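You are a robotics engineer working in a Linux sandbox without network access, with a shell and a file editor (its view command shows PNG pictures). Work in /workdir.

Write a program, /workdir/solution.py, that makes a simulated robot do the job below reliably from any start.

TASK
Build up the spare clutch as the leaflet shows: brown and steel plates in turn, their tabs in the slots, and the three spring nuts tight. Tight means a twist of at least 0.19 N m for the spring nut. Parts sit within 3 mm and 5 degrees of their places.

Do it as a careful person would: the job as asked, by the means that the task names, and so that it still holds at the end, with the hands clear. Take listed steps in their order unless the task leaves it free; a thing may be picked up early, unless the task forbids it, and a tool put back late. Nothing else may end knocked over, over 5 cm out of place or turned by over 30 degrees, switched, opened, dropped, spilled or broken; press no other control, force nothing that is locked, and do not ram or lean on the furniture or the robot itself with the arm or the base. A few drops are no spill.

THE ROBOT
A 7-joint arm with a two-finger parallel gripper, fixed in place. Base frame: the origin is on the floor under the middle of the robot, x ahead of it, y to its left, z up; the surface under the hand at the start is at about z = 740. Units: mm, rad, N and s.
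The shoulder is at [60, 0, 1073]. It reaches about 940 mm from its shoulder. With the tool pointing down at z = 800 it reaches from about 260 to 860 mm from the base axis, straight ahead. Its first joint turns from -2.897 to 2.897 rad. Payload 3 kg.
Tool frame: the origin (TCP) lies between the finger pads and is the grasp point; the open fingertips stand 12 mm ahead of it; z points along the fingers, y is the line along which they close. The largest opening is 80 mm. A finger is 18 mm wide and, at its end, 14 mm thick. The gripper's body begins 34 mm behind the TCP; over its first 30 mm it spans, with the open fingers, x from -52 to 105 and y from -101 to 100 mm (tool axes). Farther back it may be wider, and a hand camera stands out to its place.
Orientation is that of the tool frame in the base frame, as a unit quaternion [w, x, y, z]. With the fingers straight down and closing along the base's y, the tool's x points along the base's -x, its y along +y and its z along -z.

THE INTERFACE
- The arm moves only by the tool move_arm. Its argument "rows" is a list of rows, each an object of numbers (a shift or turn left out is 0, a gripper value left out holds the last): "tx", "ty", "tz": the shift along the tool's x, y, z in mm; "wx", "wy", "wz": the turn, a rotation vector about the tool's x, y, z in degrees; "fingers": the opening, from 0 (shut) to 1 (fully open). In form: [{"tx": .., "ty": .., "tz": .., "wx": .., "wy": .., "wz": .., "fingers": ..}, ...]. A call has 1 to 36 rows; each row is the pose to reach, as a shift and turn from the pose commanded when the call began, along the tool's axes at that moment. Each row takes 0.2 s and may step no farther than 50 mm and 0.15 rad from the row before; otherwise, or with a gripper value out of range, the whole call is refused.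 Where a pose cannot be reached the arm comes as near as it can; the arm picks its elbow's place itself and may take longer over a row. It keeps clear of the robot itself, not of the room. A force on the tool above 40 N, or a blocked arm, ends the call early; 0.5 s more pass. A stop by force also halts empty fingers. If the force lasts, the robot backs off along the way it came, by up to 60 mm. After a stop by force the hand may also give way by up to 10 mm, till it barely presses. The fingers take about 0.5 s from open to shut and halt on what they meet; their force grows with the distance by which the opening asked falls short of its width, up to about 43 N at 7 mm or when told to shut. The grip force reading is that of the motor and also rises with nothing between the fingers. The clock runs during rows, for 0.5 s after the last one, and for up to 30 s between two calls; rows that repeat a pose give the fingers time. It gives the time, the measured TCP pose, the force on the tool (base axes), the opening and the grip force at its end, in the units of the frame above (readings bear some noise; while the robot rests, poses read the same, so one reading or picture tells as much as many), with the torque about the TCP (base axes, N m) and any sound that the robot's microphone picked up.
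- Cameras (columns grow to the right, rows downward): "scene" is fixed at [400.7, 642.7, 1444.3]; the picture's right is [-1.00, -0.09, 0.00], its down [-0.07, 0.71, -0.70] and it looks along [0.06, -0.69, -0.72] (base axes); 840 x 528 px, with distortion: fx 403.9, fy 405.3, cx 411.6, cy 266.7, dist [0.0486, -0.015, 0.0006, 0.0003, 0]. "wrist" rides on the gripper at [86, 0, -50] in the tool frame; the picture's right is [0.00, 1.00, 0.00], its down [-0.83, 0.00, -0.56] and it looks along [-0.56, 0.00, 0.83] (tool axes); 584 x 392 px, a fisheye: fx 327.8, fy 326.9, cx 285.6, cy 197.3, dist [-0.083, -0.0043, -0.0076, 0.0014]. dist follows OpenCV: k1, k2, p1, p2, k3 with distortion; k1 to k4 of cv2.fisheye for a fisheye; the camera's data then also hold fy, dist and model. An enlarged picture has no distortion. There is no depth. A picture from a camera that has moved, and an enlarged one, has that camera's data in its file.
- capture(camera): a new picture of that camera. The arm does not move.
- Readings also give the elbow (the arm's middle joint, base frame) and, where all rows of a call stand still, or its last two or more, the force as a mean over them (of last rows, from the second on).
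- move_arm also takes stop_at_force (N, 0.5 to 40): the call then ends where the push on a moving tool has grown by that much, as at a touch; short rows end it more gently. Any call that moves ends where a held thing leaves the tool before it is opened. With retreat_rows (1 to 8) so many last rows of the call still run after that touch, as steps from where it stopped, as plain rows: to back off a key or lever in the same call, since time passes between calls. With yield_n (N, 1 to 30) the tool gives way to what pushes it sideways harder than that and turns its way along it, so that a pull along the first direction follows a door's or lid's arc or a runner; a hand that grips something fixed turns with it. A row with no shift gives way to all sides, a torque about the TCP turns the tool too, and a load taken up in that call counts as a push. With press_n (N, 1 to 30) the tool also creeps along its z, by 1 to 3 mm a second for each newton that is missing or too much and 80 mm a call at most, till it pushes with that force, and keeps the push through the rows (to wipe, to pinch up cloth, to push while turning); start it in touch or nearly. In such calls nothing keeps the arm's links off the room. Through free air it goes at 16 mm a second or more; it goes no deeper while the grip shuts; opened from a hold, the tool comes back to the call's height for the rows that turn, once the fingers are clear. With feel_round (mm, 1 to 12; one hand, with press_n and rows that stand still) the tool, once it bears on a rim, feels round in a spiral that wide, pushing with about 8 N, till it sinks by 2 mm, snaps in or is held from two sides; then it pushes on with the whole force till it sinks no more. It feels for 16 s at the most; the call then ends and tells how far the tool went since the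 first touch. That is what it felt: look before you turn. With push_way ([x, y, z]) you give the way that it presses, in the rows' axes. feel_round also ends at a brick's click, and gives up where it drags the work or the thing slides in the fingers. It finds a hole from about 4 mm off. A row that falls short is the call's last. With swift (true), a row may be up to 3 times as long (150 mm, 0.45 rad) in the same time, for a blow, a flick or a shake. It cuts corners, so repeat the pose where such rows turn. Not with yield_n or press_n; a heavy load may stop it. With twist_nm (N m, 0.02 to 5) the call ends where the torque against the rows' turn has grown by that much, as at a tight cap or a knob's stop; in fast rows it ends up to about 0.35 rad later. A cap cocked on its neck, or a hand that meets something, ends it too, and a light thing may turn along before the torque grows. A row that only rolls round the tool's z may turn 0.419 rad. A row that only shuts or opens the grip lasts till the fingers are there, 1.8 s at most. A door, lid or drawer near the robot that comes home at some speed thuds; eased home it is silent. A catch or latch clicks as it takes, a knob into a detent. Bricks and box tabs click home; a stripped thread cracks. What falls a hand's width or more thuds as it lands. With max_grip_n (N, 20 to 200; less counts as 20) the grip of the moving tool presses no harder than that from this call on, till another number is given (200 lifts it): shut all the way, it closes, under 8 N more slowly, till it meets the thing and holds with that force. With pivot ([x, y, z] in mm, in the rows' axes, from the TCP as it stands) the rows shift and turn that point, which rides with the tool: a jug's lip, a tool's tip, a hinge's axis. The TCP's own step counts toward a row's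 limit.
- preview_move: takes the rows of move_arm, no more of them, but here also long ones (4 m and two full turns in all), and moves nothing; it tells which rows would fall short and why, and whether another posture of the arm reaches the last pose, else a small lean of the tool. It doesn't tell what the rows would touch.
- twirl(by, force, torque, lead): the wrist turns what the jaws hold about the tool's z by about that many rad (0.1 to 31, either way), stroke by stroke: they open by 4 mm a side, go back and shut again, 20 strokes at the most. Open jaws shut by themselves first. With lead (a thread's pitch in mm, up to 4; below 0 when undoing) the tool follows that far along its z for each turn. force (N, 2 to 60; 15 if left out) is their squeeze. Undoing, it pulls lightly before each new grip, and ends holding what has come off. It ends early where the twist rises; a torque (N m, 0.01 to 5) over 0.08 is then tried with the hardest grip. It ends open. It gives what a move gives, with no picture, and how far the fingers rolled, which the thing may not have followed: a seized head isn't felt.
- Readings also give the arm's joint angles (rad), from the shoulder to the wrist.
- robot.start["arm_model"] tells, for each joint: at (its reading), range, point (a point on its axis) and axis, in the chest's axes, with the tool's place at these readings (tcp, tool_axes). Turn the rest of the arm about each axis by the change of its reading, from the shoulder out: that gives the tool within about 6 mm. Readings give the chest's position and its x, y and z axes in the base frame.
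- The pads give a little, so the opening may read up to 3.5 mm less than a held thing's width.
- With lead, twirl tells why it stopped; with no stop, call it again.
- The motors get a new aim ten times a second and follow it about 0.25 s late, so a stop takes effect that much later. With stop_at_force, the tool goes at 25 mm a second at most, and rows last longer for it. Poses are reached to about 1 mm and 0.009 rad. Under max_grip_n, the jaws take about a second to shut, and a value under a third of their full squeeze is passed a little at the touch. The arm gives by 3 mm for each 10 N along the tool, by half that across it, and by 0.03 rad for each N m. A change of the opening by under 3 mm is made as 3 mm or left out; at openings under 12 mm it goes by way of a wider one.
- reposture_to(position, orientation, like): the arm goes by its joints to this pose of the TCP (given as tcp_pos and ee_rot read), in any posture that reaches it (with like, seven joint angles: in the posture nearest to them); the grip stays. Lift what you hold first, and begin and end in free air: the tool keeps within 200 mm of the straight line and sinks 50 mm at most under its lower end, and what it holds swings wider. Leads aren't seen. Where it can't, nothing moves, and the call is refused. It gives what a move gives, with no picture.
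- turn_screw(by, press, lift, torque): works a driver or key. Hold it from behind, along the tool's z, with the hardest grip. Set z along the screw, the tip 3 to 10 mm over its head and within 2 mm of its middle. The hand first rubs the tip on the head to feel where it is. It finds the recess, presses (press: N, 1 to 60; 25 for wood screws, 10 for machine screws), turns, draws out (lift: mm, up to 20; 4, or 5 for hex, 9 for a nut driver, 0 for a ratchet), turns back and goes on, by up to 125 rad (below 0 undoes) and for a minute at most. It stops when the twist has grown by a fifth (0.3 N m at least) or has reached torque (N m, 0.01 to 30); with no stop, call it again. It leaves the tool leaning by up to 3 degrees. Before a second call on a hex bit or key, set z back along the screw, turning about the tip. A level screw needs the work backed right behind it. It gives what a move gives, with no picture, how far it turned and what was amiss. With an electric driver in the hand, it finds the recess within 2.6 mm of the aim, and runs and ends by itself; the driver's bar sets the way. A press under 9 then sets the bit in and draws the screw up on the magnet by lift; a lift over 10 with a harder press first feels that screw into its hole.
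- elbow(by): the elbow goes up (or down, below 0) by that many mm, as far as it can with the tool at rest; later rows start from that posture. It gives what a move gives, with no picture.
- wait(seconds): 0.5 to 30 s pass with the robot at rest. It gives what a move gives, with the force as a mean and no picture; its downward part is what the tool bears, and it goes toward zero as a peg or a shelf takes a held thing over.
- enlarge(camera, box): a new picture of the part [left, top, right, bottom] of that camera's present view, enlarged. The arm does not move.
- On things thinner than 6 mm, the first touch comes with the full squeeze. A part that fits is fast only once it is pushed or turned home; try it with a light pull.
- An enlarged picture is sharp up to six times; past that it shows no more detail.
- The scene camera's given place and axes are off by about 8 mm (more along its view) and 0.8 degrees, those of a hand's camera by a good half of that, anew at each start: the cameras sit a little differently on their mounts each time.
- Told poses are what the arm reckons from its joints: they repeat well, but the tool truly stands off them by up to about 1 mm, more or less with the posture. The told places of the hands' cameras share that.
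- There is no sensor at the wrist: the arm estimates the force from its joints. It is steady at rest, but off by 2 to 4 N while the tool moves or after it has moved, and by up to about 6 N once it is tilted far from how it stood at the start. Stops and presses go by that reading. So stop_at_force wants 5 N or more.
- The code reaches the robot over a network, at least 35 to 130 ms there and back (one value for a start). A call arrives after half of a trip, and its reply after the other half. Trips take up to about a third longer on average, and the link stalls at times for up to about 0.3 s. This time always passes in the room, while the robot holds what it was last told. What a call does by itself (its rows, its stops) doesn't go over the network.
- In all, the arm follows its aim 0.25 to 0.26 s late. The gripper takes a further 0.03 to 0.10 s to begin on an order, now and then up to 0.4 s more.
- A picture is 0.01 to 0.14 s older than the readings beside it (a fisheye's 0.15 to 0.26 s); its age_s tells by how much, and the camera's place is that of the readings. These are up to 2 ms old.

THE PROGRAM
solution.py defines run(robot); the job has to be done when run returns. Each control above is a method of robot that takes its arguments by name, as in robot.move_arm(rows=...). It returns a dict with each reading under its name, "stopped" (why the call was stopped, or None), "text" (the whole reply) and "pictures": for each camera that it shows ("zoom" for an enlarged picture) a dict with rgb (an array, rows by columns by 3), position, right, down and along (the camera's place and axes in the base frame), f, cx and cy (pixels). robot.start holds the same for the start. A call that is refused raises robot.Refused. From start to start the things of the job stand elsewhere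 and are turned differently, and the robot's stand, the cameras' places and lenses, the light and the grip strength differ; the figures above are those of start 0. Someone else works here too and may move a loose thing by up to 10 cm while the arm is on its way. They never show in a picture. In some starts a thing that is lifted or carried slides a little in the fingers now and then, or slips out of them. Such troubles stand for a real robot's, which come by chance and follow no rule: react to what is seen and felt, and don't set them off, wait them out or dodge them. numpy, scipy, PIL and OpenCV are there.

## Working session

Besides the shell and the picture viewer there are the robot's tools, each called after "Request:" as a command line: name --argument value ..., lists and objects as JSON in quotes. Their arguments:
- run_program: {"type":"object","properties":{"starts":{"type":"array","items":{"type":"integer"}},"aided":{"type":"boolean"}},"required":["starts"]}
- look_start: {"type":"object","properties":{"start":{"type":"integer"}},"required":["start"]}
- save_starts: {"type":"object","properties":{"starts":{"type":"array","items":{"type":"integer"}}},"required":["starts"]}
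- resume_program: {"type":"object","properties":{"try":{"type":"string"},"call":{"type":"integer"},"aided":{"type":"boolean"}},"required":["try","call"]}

Start 0 reads:
time: 0.0
tcp_pos: [376.5, 65.8, 1077.2]
ee_rot: [0.0, 0.001, 1.0, 0.001]
force: [0.0, 0.0, 0.0]
torque: [0.0, 0.0, 0.0]
finger_gap: 80.0
grasp_force: 0.1
joint angles: [0.391, -0.74, -0.168, 2.714, -0.122, 1.164, 0.316]
elbow: [-76.1, -71.0, 1360.8]
chest position: [0.0, 0.1, 1073.0]
chest axes: [[1.0, -0.0004, 0.0], [0.0004, 1.0, 0.0], [0.0, 0.0, 1.0]]
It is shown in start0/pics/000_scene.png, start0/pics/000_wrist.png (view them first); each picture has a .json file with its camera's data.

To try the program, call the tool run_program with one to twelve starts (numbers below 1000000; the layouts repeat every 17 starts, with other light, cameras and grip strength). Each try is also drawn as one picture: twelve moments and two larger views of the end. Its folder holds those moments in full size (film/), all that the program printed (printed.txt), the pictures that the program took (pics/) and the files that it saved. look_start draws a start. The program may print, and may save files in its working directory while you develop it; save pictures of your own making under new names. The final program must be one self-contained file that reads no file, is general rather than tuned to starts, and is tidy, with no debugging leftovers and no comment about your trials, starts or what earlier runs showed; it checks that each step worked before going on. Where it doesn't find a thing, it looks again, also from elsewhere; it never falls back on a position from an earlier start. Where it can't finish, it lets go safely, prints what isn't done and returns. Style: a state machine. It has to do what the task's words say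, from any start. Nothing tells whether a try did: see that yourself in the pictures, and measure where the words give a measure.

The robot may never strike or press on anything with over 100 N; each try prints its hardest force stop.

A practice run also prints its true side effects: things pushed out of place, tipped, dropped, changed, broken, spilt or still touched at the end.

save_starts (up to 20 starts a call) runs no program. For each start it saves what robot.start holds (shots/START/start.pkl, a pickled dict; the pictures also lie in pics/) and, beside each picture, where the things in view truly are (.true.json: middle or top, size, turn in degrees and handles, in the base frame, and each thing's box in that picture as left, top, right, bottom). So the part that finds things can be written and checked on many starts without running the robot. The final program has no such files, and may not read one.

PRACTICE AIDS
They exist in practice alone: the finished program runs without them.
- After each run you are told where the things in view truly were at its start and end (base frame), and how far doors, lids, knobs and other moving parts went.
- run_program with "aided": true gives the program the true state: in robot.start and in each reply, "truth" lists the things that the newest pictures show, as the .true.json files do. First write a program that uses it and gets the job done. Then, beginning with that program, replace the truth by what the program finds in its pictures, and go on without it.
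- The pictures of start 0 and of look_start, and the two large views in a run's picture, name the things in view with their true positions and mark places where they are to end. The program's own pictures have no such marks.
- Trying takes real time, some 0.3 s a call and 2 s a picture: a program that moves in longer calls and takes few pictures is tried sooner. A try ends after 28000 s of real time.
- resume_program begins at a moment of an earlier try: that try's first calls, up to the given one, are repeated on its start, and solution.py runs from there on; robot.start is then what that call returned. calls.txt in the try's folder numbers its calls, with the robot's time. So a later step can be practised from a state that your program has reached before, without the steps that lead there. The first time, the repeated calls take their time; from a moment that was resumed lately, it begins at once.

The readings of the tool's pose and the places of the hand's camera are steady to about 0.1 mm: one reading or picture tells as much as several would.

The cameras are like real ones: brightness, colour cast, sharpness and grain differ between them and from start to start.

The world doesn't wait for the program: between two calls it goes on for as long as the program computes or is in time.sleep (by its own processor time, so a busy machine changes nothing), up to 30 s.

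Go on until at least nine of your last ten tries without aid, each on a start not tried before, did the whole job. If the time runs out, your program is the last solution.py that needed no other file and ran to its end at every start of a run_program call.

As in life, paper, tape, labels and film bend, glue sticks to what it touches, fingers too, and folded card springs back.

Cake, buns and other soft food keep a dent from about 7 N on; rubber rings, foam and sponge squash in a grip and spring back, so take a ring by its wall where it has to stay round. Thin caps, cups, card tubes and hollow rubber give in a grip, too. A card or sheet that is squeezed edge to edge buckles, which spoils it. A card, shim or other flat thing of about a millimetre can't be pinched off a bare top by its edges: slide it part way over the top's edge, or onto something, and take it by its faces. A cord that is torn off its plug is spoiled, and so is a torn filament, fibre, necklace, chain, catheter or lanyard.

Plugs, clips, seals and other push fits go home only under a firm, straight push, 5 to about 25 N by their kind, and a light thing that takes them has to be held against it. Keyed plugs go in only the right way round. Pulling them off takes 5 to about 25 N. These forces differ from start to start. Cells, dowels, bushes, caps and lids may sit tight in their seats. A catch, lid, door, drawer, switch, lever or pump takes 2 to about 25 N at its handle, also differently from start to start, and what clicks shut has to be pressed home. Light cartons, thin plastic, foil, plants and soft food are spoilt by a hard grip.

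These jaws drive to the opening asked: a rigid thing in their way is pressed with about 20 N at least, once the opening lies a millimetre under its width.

```bash
cd /workdir; ls -laR . | head -50; cat start0/pics/*.json; nproc; free -g; python3 -V; pip list 2>/dev/null | head -50
```

```text
.:
total 16
drwxr-xr-x  4 agent agent 4096 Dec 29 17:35 .
drwxr-xr-x 22 root  root  4096 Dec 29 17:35 ..
drwxr-xr-x  2 agent agent 4096 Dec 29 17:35 pics
drwxr-xr-x  3 agent agent 4096 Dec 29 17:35 start0

./pics:
total 8
drwxr-xr-x 2 agent agent 4096 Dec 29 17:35 .
drwxr-xr-x 4 agent agent 4096 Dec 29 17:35 ..

./start0:
total 12
drwxr-xr-x 3 agent agent 4096 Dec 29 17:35 .
drwxr-xr-x 4 agent agent 4096 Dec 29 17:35 ..
drwxr-xr-x 2 agent agent 4096 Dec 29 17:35 pics

./start0/pics:
total 940
drwxr-xr-x 2 agent agent   4096 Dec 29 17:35 .
drwxr-xr-x 3 agent agent   4096 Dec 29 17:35 ..
-rw-r--r-- 1 agent agent    272 Jan  1  1970 000_scene.json
-rw-r--r-- 1 agent agent 605114 Jan  1  1970 000_scene.png
-rw-r--r-- 1 agent agent    267 Jan  1  1970 000_wrist.json
-rw-r--r-- 1 agent agent 338276 Jan  1  1970 000_wrist.png
{"position": [400.7, 642.7, 1444.3], "right": [-0.9958, -0.0919, 0.0], "down": [-0.066, 0.7149, -0.6961], "along": [0.064, -0.6932, -0.7179], "f": 403.9, "cx": 411.6, "cy": 266.7, "fy": 405.3, "dist": [0.0486, -0.015, 0.0006, 0.0003, 0], "model": "radial", "age_s": 0.095}{"position": [289.5, 66.1, 1128.1], "right": [0.0, 1.0, -0.0005], "down": [0.8263, 0.0002, 0.5633], "along": [0.5633, -0.0003, -0.8263], "f": 327.8, "cx": 285.6, "cy": 197.3, "fy": 326.9, "dist": [-0.083, -0.0043, -0.0076, 0.0014], "model": "fisheye", "age_s": 0.237}2
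               total        used        free      shared  buff/cache   available
Mem:               3           0           3           0           0           3
Swap:              0           0           0
Python 3.13.15
```

View /workdir/start0/pics/000_scene.png

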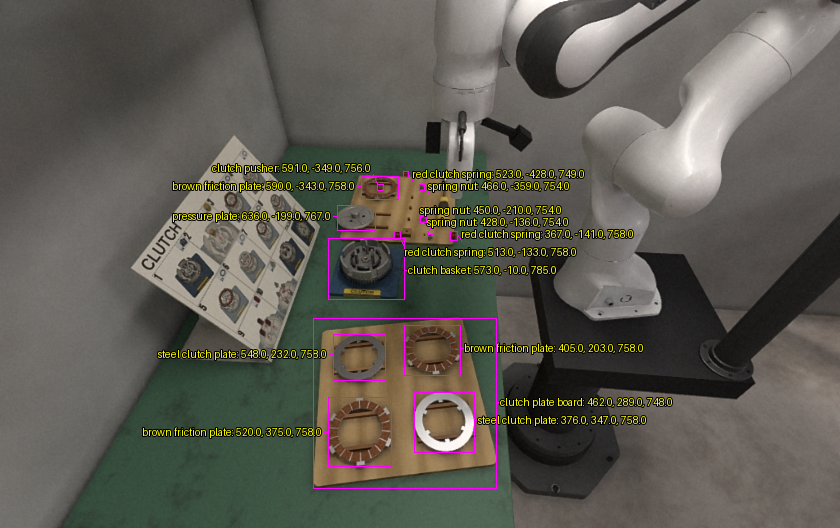

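View /workdir/start0/pics/000_wrist.png

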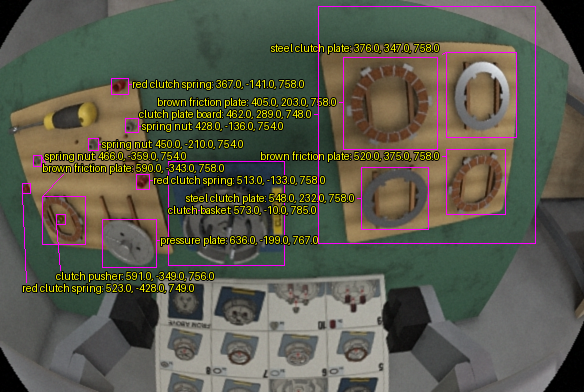

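Request:
save_starts --starts '[0,1,2,3,4,5,6,7,8,9,10,11,12,13,14,15,16]'

```text
shots/0: start.pkl, pics/000_scene.true.json, pics/000_wrist.true.json
shots/1: start.pkl, pics/000_scene.true.json, pics/000_wrist.true.json
shots/2: start.pkl, pics/000_scene.true.json, pics/000_wrist.true.json
shots/3: start.pkl, pics/000_scene.true.json, pics/000_wrist.true.json
shots/4: start.pkl, pics/000_scene.true.json, pics/000_wrist.true.json
shots/5: start.pkl, pics/000_scene.true.json, pics/000_wrist.true.json
shots/6: start.pkl, pics/000_scene.true.json, pics/000_wrist.true.json
shots/7: start.pkl, pics/000_scene.true.json, pics/000_wrist.true.json
shots/8: start.pkl, pics/000_scene.true.json, pics/000_wrist.true.json
shots/9: start.pkl, pics/000_scene.true.json, pics/000_wrist.true.json
shots/10: start.pkl, pics/000_scene.true.json, pics/000_wrist.true.json
shots/11: start.pkl, pics/000_scene.true.json, pics/000_wrist.true.json
shots/12: start.pkl, pics/000_scene.true.json, pics/000_wrist.true.json
shots/13: start.pkl, pics/000_scene.true.json, pics/000_wrist.true.json
shots/14: start.pkl, pics/000_scene.true.json, pics/000_wrist.true.json
shots/15: start.pkl, pics/000_scene.true.json, pics/000_wrist.true.json
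shots/16: start.pkl, pics/000_scene.true.json, pics/000_wrist.true.json
```

```bash
cd /workdir; python3 -c "
import numpy, scipy, cv2, PIL
print(numpy.__version__, scipy.__version__, cv2.__version__, PIL.__version__)
"; python3 -c "import matplotlib; print(matplotlib.__version__)"; python3 -c "import sklearn"; python3 -c "import torch"; python3 -c "import numba"; which gcc g++ cc; df -h /workdir
```

```text
2.3.5 1.16.1 4.12.0 12.3.0
Filesystem      Size  Used Avail Use% Mounted on
/dev/vda        252G  1.4G   80G   2% /Traceback (most recent call last):
  File "<string>", line 1, in <module>
    import matplotlib; print(matplotlib.__version__)
    ^^^^^^^^^^^^^^^^^
ModuleNotFoundError: No module named 'matplotlib'
Traceback (most recent call last):
  File "<string>", line 1, in <module>
    import sklearn
ModuleNotFoundError: No module named 'sklearn'
Traceback (most recent call last):
  File "<string>", line 1, in <module>
    import torch
ModuleNotFoundError: No module named 'torch'
Traceback (most recent call last):
  File "<string>", line 1, in <module>
    import numba
ModuleNotFoundError: No module named 'numba'
which: no gcc in (/usr/local/sbin:/usr/local/bin:/usr/sbin:/usr/bin:/sbin:/bin)
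which: no g++ in (/usr/local/sbin:/usr/local/bin:/usr/sbin:/usr/bin:/sbin:/bin)
which: no cc in (/usr/local/sbin:/usr/local/bin:/usr/sbin:/usr/bin:/sbin:/bin)
```

```bash
cd /workdir; ls -R shots/0; cat shots/0/pics/000_scene.true.json | python3 -m json.tool --compact; echo; cat shots/0/pics/000_wrist.true.json; python3 -c "
import pickle
d=pickle.load(open('shots/0/start.pkl','rb'))
for k,v in d.items():
    if k=='pictures':
        for c,p in v.items():
            print(c,{a:(b if a!='rgb' else b.shape) for a,b in p.items()})
    else: print(k,':',v)
"
```

```text
shots/0:
pics
start.pkl

shots/0/pics:
000_scene.json
000_scene.png
000_scene.true.json
000_wrist.json
000_wrist.png
000_wrist.true.json
{"time_s":0.0,"things":[{"name":"clutch basket","centre":[573.0,-10.0,785.0],"size":[160.0,160.0,90.0],"yaw":-180.0,"tilt":0,"foot_top_z":[740.0,830.0],"box":[328,238,404,299]},{"name":"brown friction plate","centre":[405.0,203.0,758.0],"size":[115.0,106.0,3.0],"yaw":-79.0,"tilt":0,"foot_top_z":[757.0,760.0],"box":[404,325,460,375]},{"name":"steel clutch plate","centre":[376.0,347.0,758.0],"size":[104.0,104.0,2.0],"yaw":-79.0,"tilt":0,"foot_top_z":[757.0,759.0],"box":[414,392,474,452]},{"name":"brown friction plate","centre":[520.0,375.0,758.0],"size":[115.0,106.0,3.0],"yaw":-79.0,"tilt":0,"foot_top_z":[757.0,760.0],"box":[328,397,391,466]},{"name":"steel clutch plate","centre":[548.0,232.0,758.0],"size":[104.0,104.0,2.0],"yaw":-79.0,"tilt":0,"foot_top_z":[757.0,759.0],"box":[333,334,385,380]},{"name":"brown friction plate","centre":[590.0,-343.0,758.0],"size":[115.0,106.0,3.0],"yaw":-90.0,"tilt":0,"foot_top_z":[757.0,760.0],"box":[361,176,398,199]},{"name":"clutch pusher","centre":[591.0,-349.0,756.0],"size":[16.0,16.0,15.0],"yaw":-95.0,"tilt":180,"foot_top_z":[749.0,764.0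],"box":[377,184,383,190]},{"name":"pressure plate","centre":[636.0,-199.0,767.0],"size":[103.0,103.0,20.0],"yaw":97.0,"tilt":0,"foot_top_z":[757.0,777.0],"box":[337,205,375,230]},{"name":"red clutch spring","centre":[367.0,-141.0,758.0],"size":[15.0,15.0,18.0],"yaw":73.0,"tilt":0,"foot_top_z":[749.0,767.0],"box":[450,231,457,240]},{"name":"red clutch spring","centre":[513.0,-133.0,758.0],"size":[15.0,15.0,18.0],"yaw":-79.0,"tilt":0,"foot_top_z":[749.0,767.0],"box":[394,231,400,239]},{"name":"red clutch spring","centre":[523.0,-428.0,749.0],"size":[15.0,15.0,18.0],"yaw":24.0,"tilt":0,"foot_top_z":[740.0,758.0],"box":[403,171,408,177]},{"name":"spring nut","centre":[428.0,-136.0,754.0],"size":[17.0,17.0,11.0],"yaw":-56.0,"tilt":0,"foot_top_z":[749.0,760.0],"box":[427,234,433,241]},{"name":"spring nut","centre":[466.0,-359.0,754.0],"size":[17.0,17.0,11.0],"yaw":66.0,"tilt":0,"foot_top_z":[749.0,760.0],"box":[419,184,424,190]},{"name":"spring nut","centre":[450.0,-210.0,754.0],"size":[17.0,17.0,11.0],"yaw":104.0,"tilt":0,"foot_top_z":[749.0,760.0],"box":[420,216,426,222]},{"name":"clutch plate board","centre":[462.0,289.0,748.0],"size":[300.0,300.0,17.0],"yaw":-79.0,"tilt":0,"foot_top_z":[740.0,757.0],"box":[313,318,496,488]}]}

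{"time_s": 0.0, "things": [{"name": "clutch basket", "centre": [573.0, -10.0, 785.0], "size": [160.0, 160.0, 90.0], "yaw": -180.0, "tilt": 0, "foot_top_z": [740.0, 830.0], "box": [168, 161, 284, 265]}, {"name": "brown friction plate", "centre": [405.0, 203.0, 758.0], "size": [115.0, 106.0, 3.0], "yaw": -79.0, "tilt": 0, "foot_top_z": [757.0, 760.0], "box": [343, 57, 437, 149]}, {"name": "steel clutch plate", "centre": [376.0, 347.0, 758.0], "size": [104.0, 104.0, 2.0], "yaw": -79.0, "tilt": 0, "foot_top_z": [757.0, 759.0], "box": [446, 52, 516, 137]}, {"name": "brown friction plate", "centre": [520.0, 375.0, 758.0], "size": [115.0, 106.0, 3.0], "yaw": -79.0, "tilt": 0, "foot_top_z": [757.0, 760.0], "box": [446, 149, 505, 214]}, {"name": "steel clutch plate", "centre": [548.0, 232.0, 758.0], "size": [104.0, 104.0, 2.0], "yaw": -79.0, "tilt": 0, "foot_top_z": [757.0, 759.0], "box": [361, 167, 428, 229]}, {"name": "brown friction plate", "centre": [590.0, -343.0, 758.0], "size": [115.0, 106.0, 3.0], "yaw": -90.0, "tilt": 0, "foot_top_z": [757.0, 760.0], "box": [42, 196, 85, 244]}, {"name": "clutch pusher", "centre": [591.0, -349.0, 756.0], "size": [16.0, 16.0, 15.0], "yaw": -95.0, "tilt": 180, "foot_top_z": [749.0, 764.0], "box": [56, 214, 65, 224]}, {"name": "pressure plate", "centre": [636.0, -199.0, 767.0], "size": [103.0, 103.0, 20.0], "yaw": 97.0, "tilt": 0, "foot_top_z": [757.0, 777.0], "box": [102, 219, 156, 267]}, {"name": "red clutch spring", "centre": [367.0, -141.0, 758.0], "size": [15.0, 15.0, 18.0], "yaw": 73.0, "tilt": 0, "foot_top_z": [749.0, 767.0], "box": [111, 78, 128, 94]}, {"name": "red clutch spring", "centre": [513.0, -133.0, 758.0], "size": [15.0, 15.0, 18.0], "yaw": -79.0, "tilt": 0, "foot_top_z": [749.0, 767.0], "box": [136, 174, 149, 189]}, {"name":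 "red clutch spring", "centre": [523.0, -428.0, 749.0], "size": [15.0, 15.0, 18.0], "yaw": 24.0, "tilt": 0, "foot_top_z": [740.0, 758.0], "box": [22, 183, 30, 193]}, {"name": "spring nut", "centre": [428.0, -136.0, 754.0], "size": [17.0, 17.0, 11.0], "yaw": -56.0, "tilt": 0, "foot_top_z": [749.0, 760.0], "box": [125, 118, 138, 132]}, {"name": "spring nut", "centre": [466.0, -359.0, 754.0], "size": [17.0, 17.0, 11.0], "yaw": 66.0, "tilt": 0, "foot_top_z": [749.0, 760.0], "box": [33, 155, 41, 166]}, {"name": "spring nut", "centre": [450.0, -210.0, 754.0], "size": [17.0, 17.0, 11.0], "yaw": 104.0, "tilt": 0, "foot_top_z": [749.0, 760.0], "box": [88, 138, 98, 150]}, {"name": "clutch plate board", "centre": [462.0, 289.0, 748.0], "size": [300.0, 300.0, 17.0], "yaw": -79.0, "tilt": 0, "foot_top_z": [740.0, 757.0], "box": [318, 6, 535, 243]}]}stopped : None
text : time: 0.0
tcp_pos: [376.5, 65.8, 1077.2]
ee_rot: [0.0, 0.001, 1.0, 0.001]
force: [0.0, 0.0, 0.0]
torque: [0.0, 0.0, 0.0]
finger_gap: 80.0
grasp_force: 0.1
joint angles: [0.391, -0.74, -0.168, 2.714, -0.122, 1.164, 0.316]
elbow: [-76.1, -71.0, 1360.8]
chest position: [0.0, 0.1, 1073.0]
chest axes: [[1.0, -0.0004, 0.0], [0.0004, 1.0, 0.0], [0.0, 0.0, 1.0]]
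time : 0.0
tcp_pos : [376.5, 65.8, 1077.2]
ee_rot : [0.0, 0.001, 1.0, 0.001]
force : [0.0, 0.0, 0.0]
torque : [0.0, 0.0, 0.0]
finger_gap : 80.0
grasp_force : 0.1
joint angles : [0.391, -0.74, -0.168, 2.714, -0.122, 1.164, 0.316]
elbow : [-76.1, -71.0, 1360.8]
chest position : [0.0, 0.1, 1073.0]
chest axes : [[1.0, -0.0004, 0.0], [0.0004, 1.0, 0.0], [0.0, 0.0, 1.0]]
scene {'position': array([ 400.7,  642.7, 1444.3]), 'right': array([-0.9958, -0.0919,  0.    ]), 'down': array([-0.066 ,  0.7149, -0.6961]), 'along': array([ 0.064 , -0.6932, -0.7179]), 'f': 403.9, 'cx': 411.6, 'cy': 266.7, 'fy': 405.3, 'dist': array([ 0.0486, -0.015 ,  0.0006,  0.0003,  0.    ]), 'model': 'radial', 'age_s': 0.095, 'rgb': (528, 840, 3)}
wrist {'position': array([ 289.5,   66.1, 1128.1]), 'right': array([ 0.e+00,  1.e+00, -5.e-04]), 'down': array([8.263e-01, 2.000e-04, 5.633e-01]), 'along': array([ 5.633e-01, -3.000e-04, -8.263e-01]), 'f': 327.8, 'cx': 285.6, 'cy': 197.3, 'fy': 326.9, 'dist': array([-0.083 , -0.0043, -0.0076,  0.0014]), 'model': 'fisheye', 'age_s': 0.237, 'rgb': (392, 584, 3)}
arm_model : {'at': [0.39095, -0.74037, -0.16808, 2.71399, -0.1213, 1.16344, 0.31521], 'range': [[-2.86234, 2.86234], [-1.72788, 1.72788], [-2.86234, 2.86234], [0.10472, 3.03687], [-2.86234, 2.86234], [-0.57596, 3.12414], [-3.64774, 2.07694]], 'point': [[60.0, 0.0, 0.0], [60.0, 0.0, 0.0], [-137.1, -81.2, 233.3], [-76.3, -71.1, 288.1], [292.9, 38.7, 211.3], [292.9, 38.7, 211.3], [376.6, 66.1, 104.3]], 'axis': [[0.0, 0.0, 1.0], [-0.3811, 0.9245, 0.0], [-0.6236, -0.2571, 0.7382], [-0.2615, 0.9586, 0.1129], [0.873, 0.2848, -0.3959], [-0.3094, 0.9509, 0.0017], [-0.0003, 0.0017, -1.0]], 'slides': [False, False, False, False, False, False, False], 'tcp': [376.5, 66.2, 4.3], 'tool_axes': [[-1.0, 0.0006, 0.0003], [0.0006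, 1.0, 0.0017], [-0.0003, 0.0017, -1.0]]}
```

```bash
cd /workdir; mkdir -p tmp; python3 -c "
import pickle,numpy as np,cv2
ims=[];ws=[]
for s in range(17):
    d=pickle.load(open(f'shots/{s}/start.pkl','rb'))
    im=d['pictures']['scene']['rgb'][:,:,::-1].copy()
    cv2.putText(im,str(s),(10,40),0,1.2,(0,255,255),2)
    ims.append(im)
    w=d['pictures']['wrist']['rgb'][:,:,::-1].copy()
    cv2.putText(w,str(s),(10,40),0,1.2,(0,255,255),2)
    ws.append(w)
    print(s,d['tcp_pos'],d['ee_rot'],d['pictures']['scene']['position'],im.shape,w.shape)
for k in range(3):
    L=ims[6*k:6*k+6]
    while len(L)<6: L.append(np.zeros_like(L[0]))
    cv2.imwrite(f'tmp/sc{k}.png',np.vstack([np.hstack(L[i:i+2]) for i in (0,2,4)]))
"
```

```text
0 [376.5, 65.8, 1077.2] [0.0, 0.001, 1.0, 0.001] [ 400.7  642.7 1444.3] (528, 840, 3) (392, 584, 3)
1 [391.9, 369.8, 1000.8] [0.0, 0.001, 1.0, 0.0] [ 400.2  647.8 1281. ] (528, 840, 3) (392, 584, 3)
2 [392.5, 237.8, 1078.8] [-0.002, 0.0, 1.0, 0.001] [  54.7  644.8 1443.5] (528, 840, 3) (392, 584, 3)
3 [172.8, 341.6, 1086.3] [0.0, -0.001, 1.0, -0.002] [  55.1  500.  1442.1] (528, 840, 3) (392, 584, 3)
4 [420.1, 242.8, 1062.2] [0.0, 0.0, 1.0, 0.0] [ 399.7  498.1 1441.4] (528, 840, 3) (392, 584, 3)
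5 [477.2, 89.0, 1053.9] [0.0, 0.0, 1.0, 0.0] [ 222.9  647.6 1281.4] (528, 840, 3) (392, 584, 3)
6 [154.8, 463.9, 1063.7] [0.0, -0.001, 1.0, 0.001] [ 399.4  646.4 1281.5] (528, 840, 3) (392, 584, 3)
7 [481.4, -147.7, 1078.5] [0.0, 0.001, 1.0, 0.0] [ 223.  -491.9 1285.4] (528, 840, 3) (392, 584, 3)
8 [84.0, 406.1, 1043.8] [0.0, 0.0, 1.0, 0.001] [ 398.6  499.  1440.9] (528, 840, 3) (392, 584, 3)
9 [143.8, 511.5, 1083.8] [0.0, 0.0, 1.0, 0.001] [ 398.2  647.7 1441.2] (528, 840, 3) (392, 584, 3)
10 [504.9, 230.6, 1101.3] [-0.001, 0.0, 1.0, -0.001] [ 398.9  498.6 1280.9] (528, 840, 3) (392, 584, 3)
11 [420.0, 257.1, 1015.2] [0.0, 0.0, 1.0, 0.0] [ 227.  -494.8 1285.8] (528, 840, 3) (392, 584, 3)
12 [426.3, -231.3, 1097.8] [0.0, 0.001, 1.0, 0.0] [ 404.5  642.8 1285.7] (528, 840, 3) (392, 584, 3)
13 [384.3, 407.3, 1059.7] [0.0, 0.0, 1.0, 0.0] [  54.2  646.4 1282.8] (528, 840, 3) (392, 584, 3)
14 [373.8, 162.5, 1032.2] [0.0, -0.001, 1.0, 0.0] [  51.4 -493.1 1443.6] (528, 840, 3) (392, 584, 3)
15 [401.4, 125.3, 1076.0] [0.0, 0.002, 1.0, 0.0] [  52.1  640.5 1435.8] (528, 840, 3) (392, 584, 3)
16 [387.2, 404.3, 993.7] [0.0, 0.0, 1.0, 0.0] [ 403.3  647.7 1281.7] (528, 840, 3) (392, 584, 3)
```

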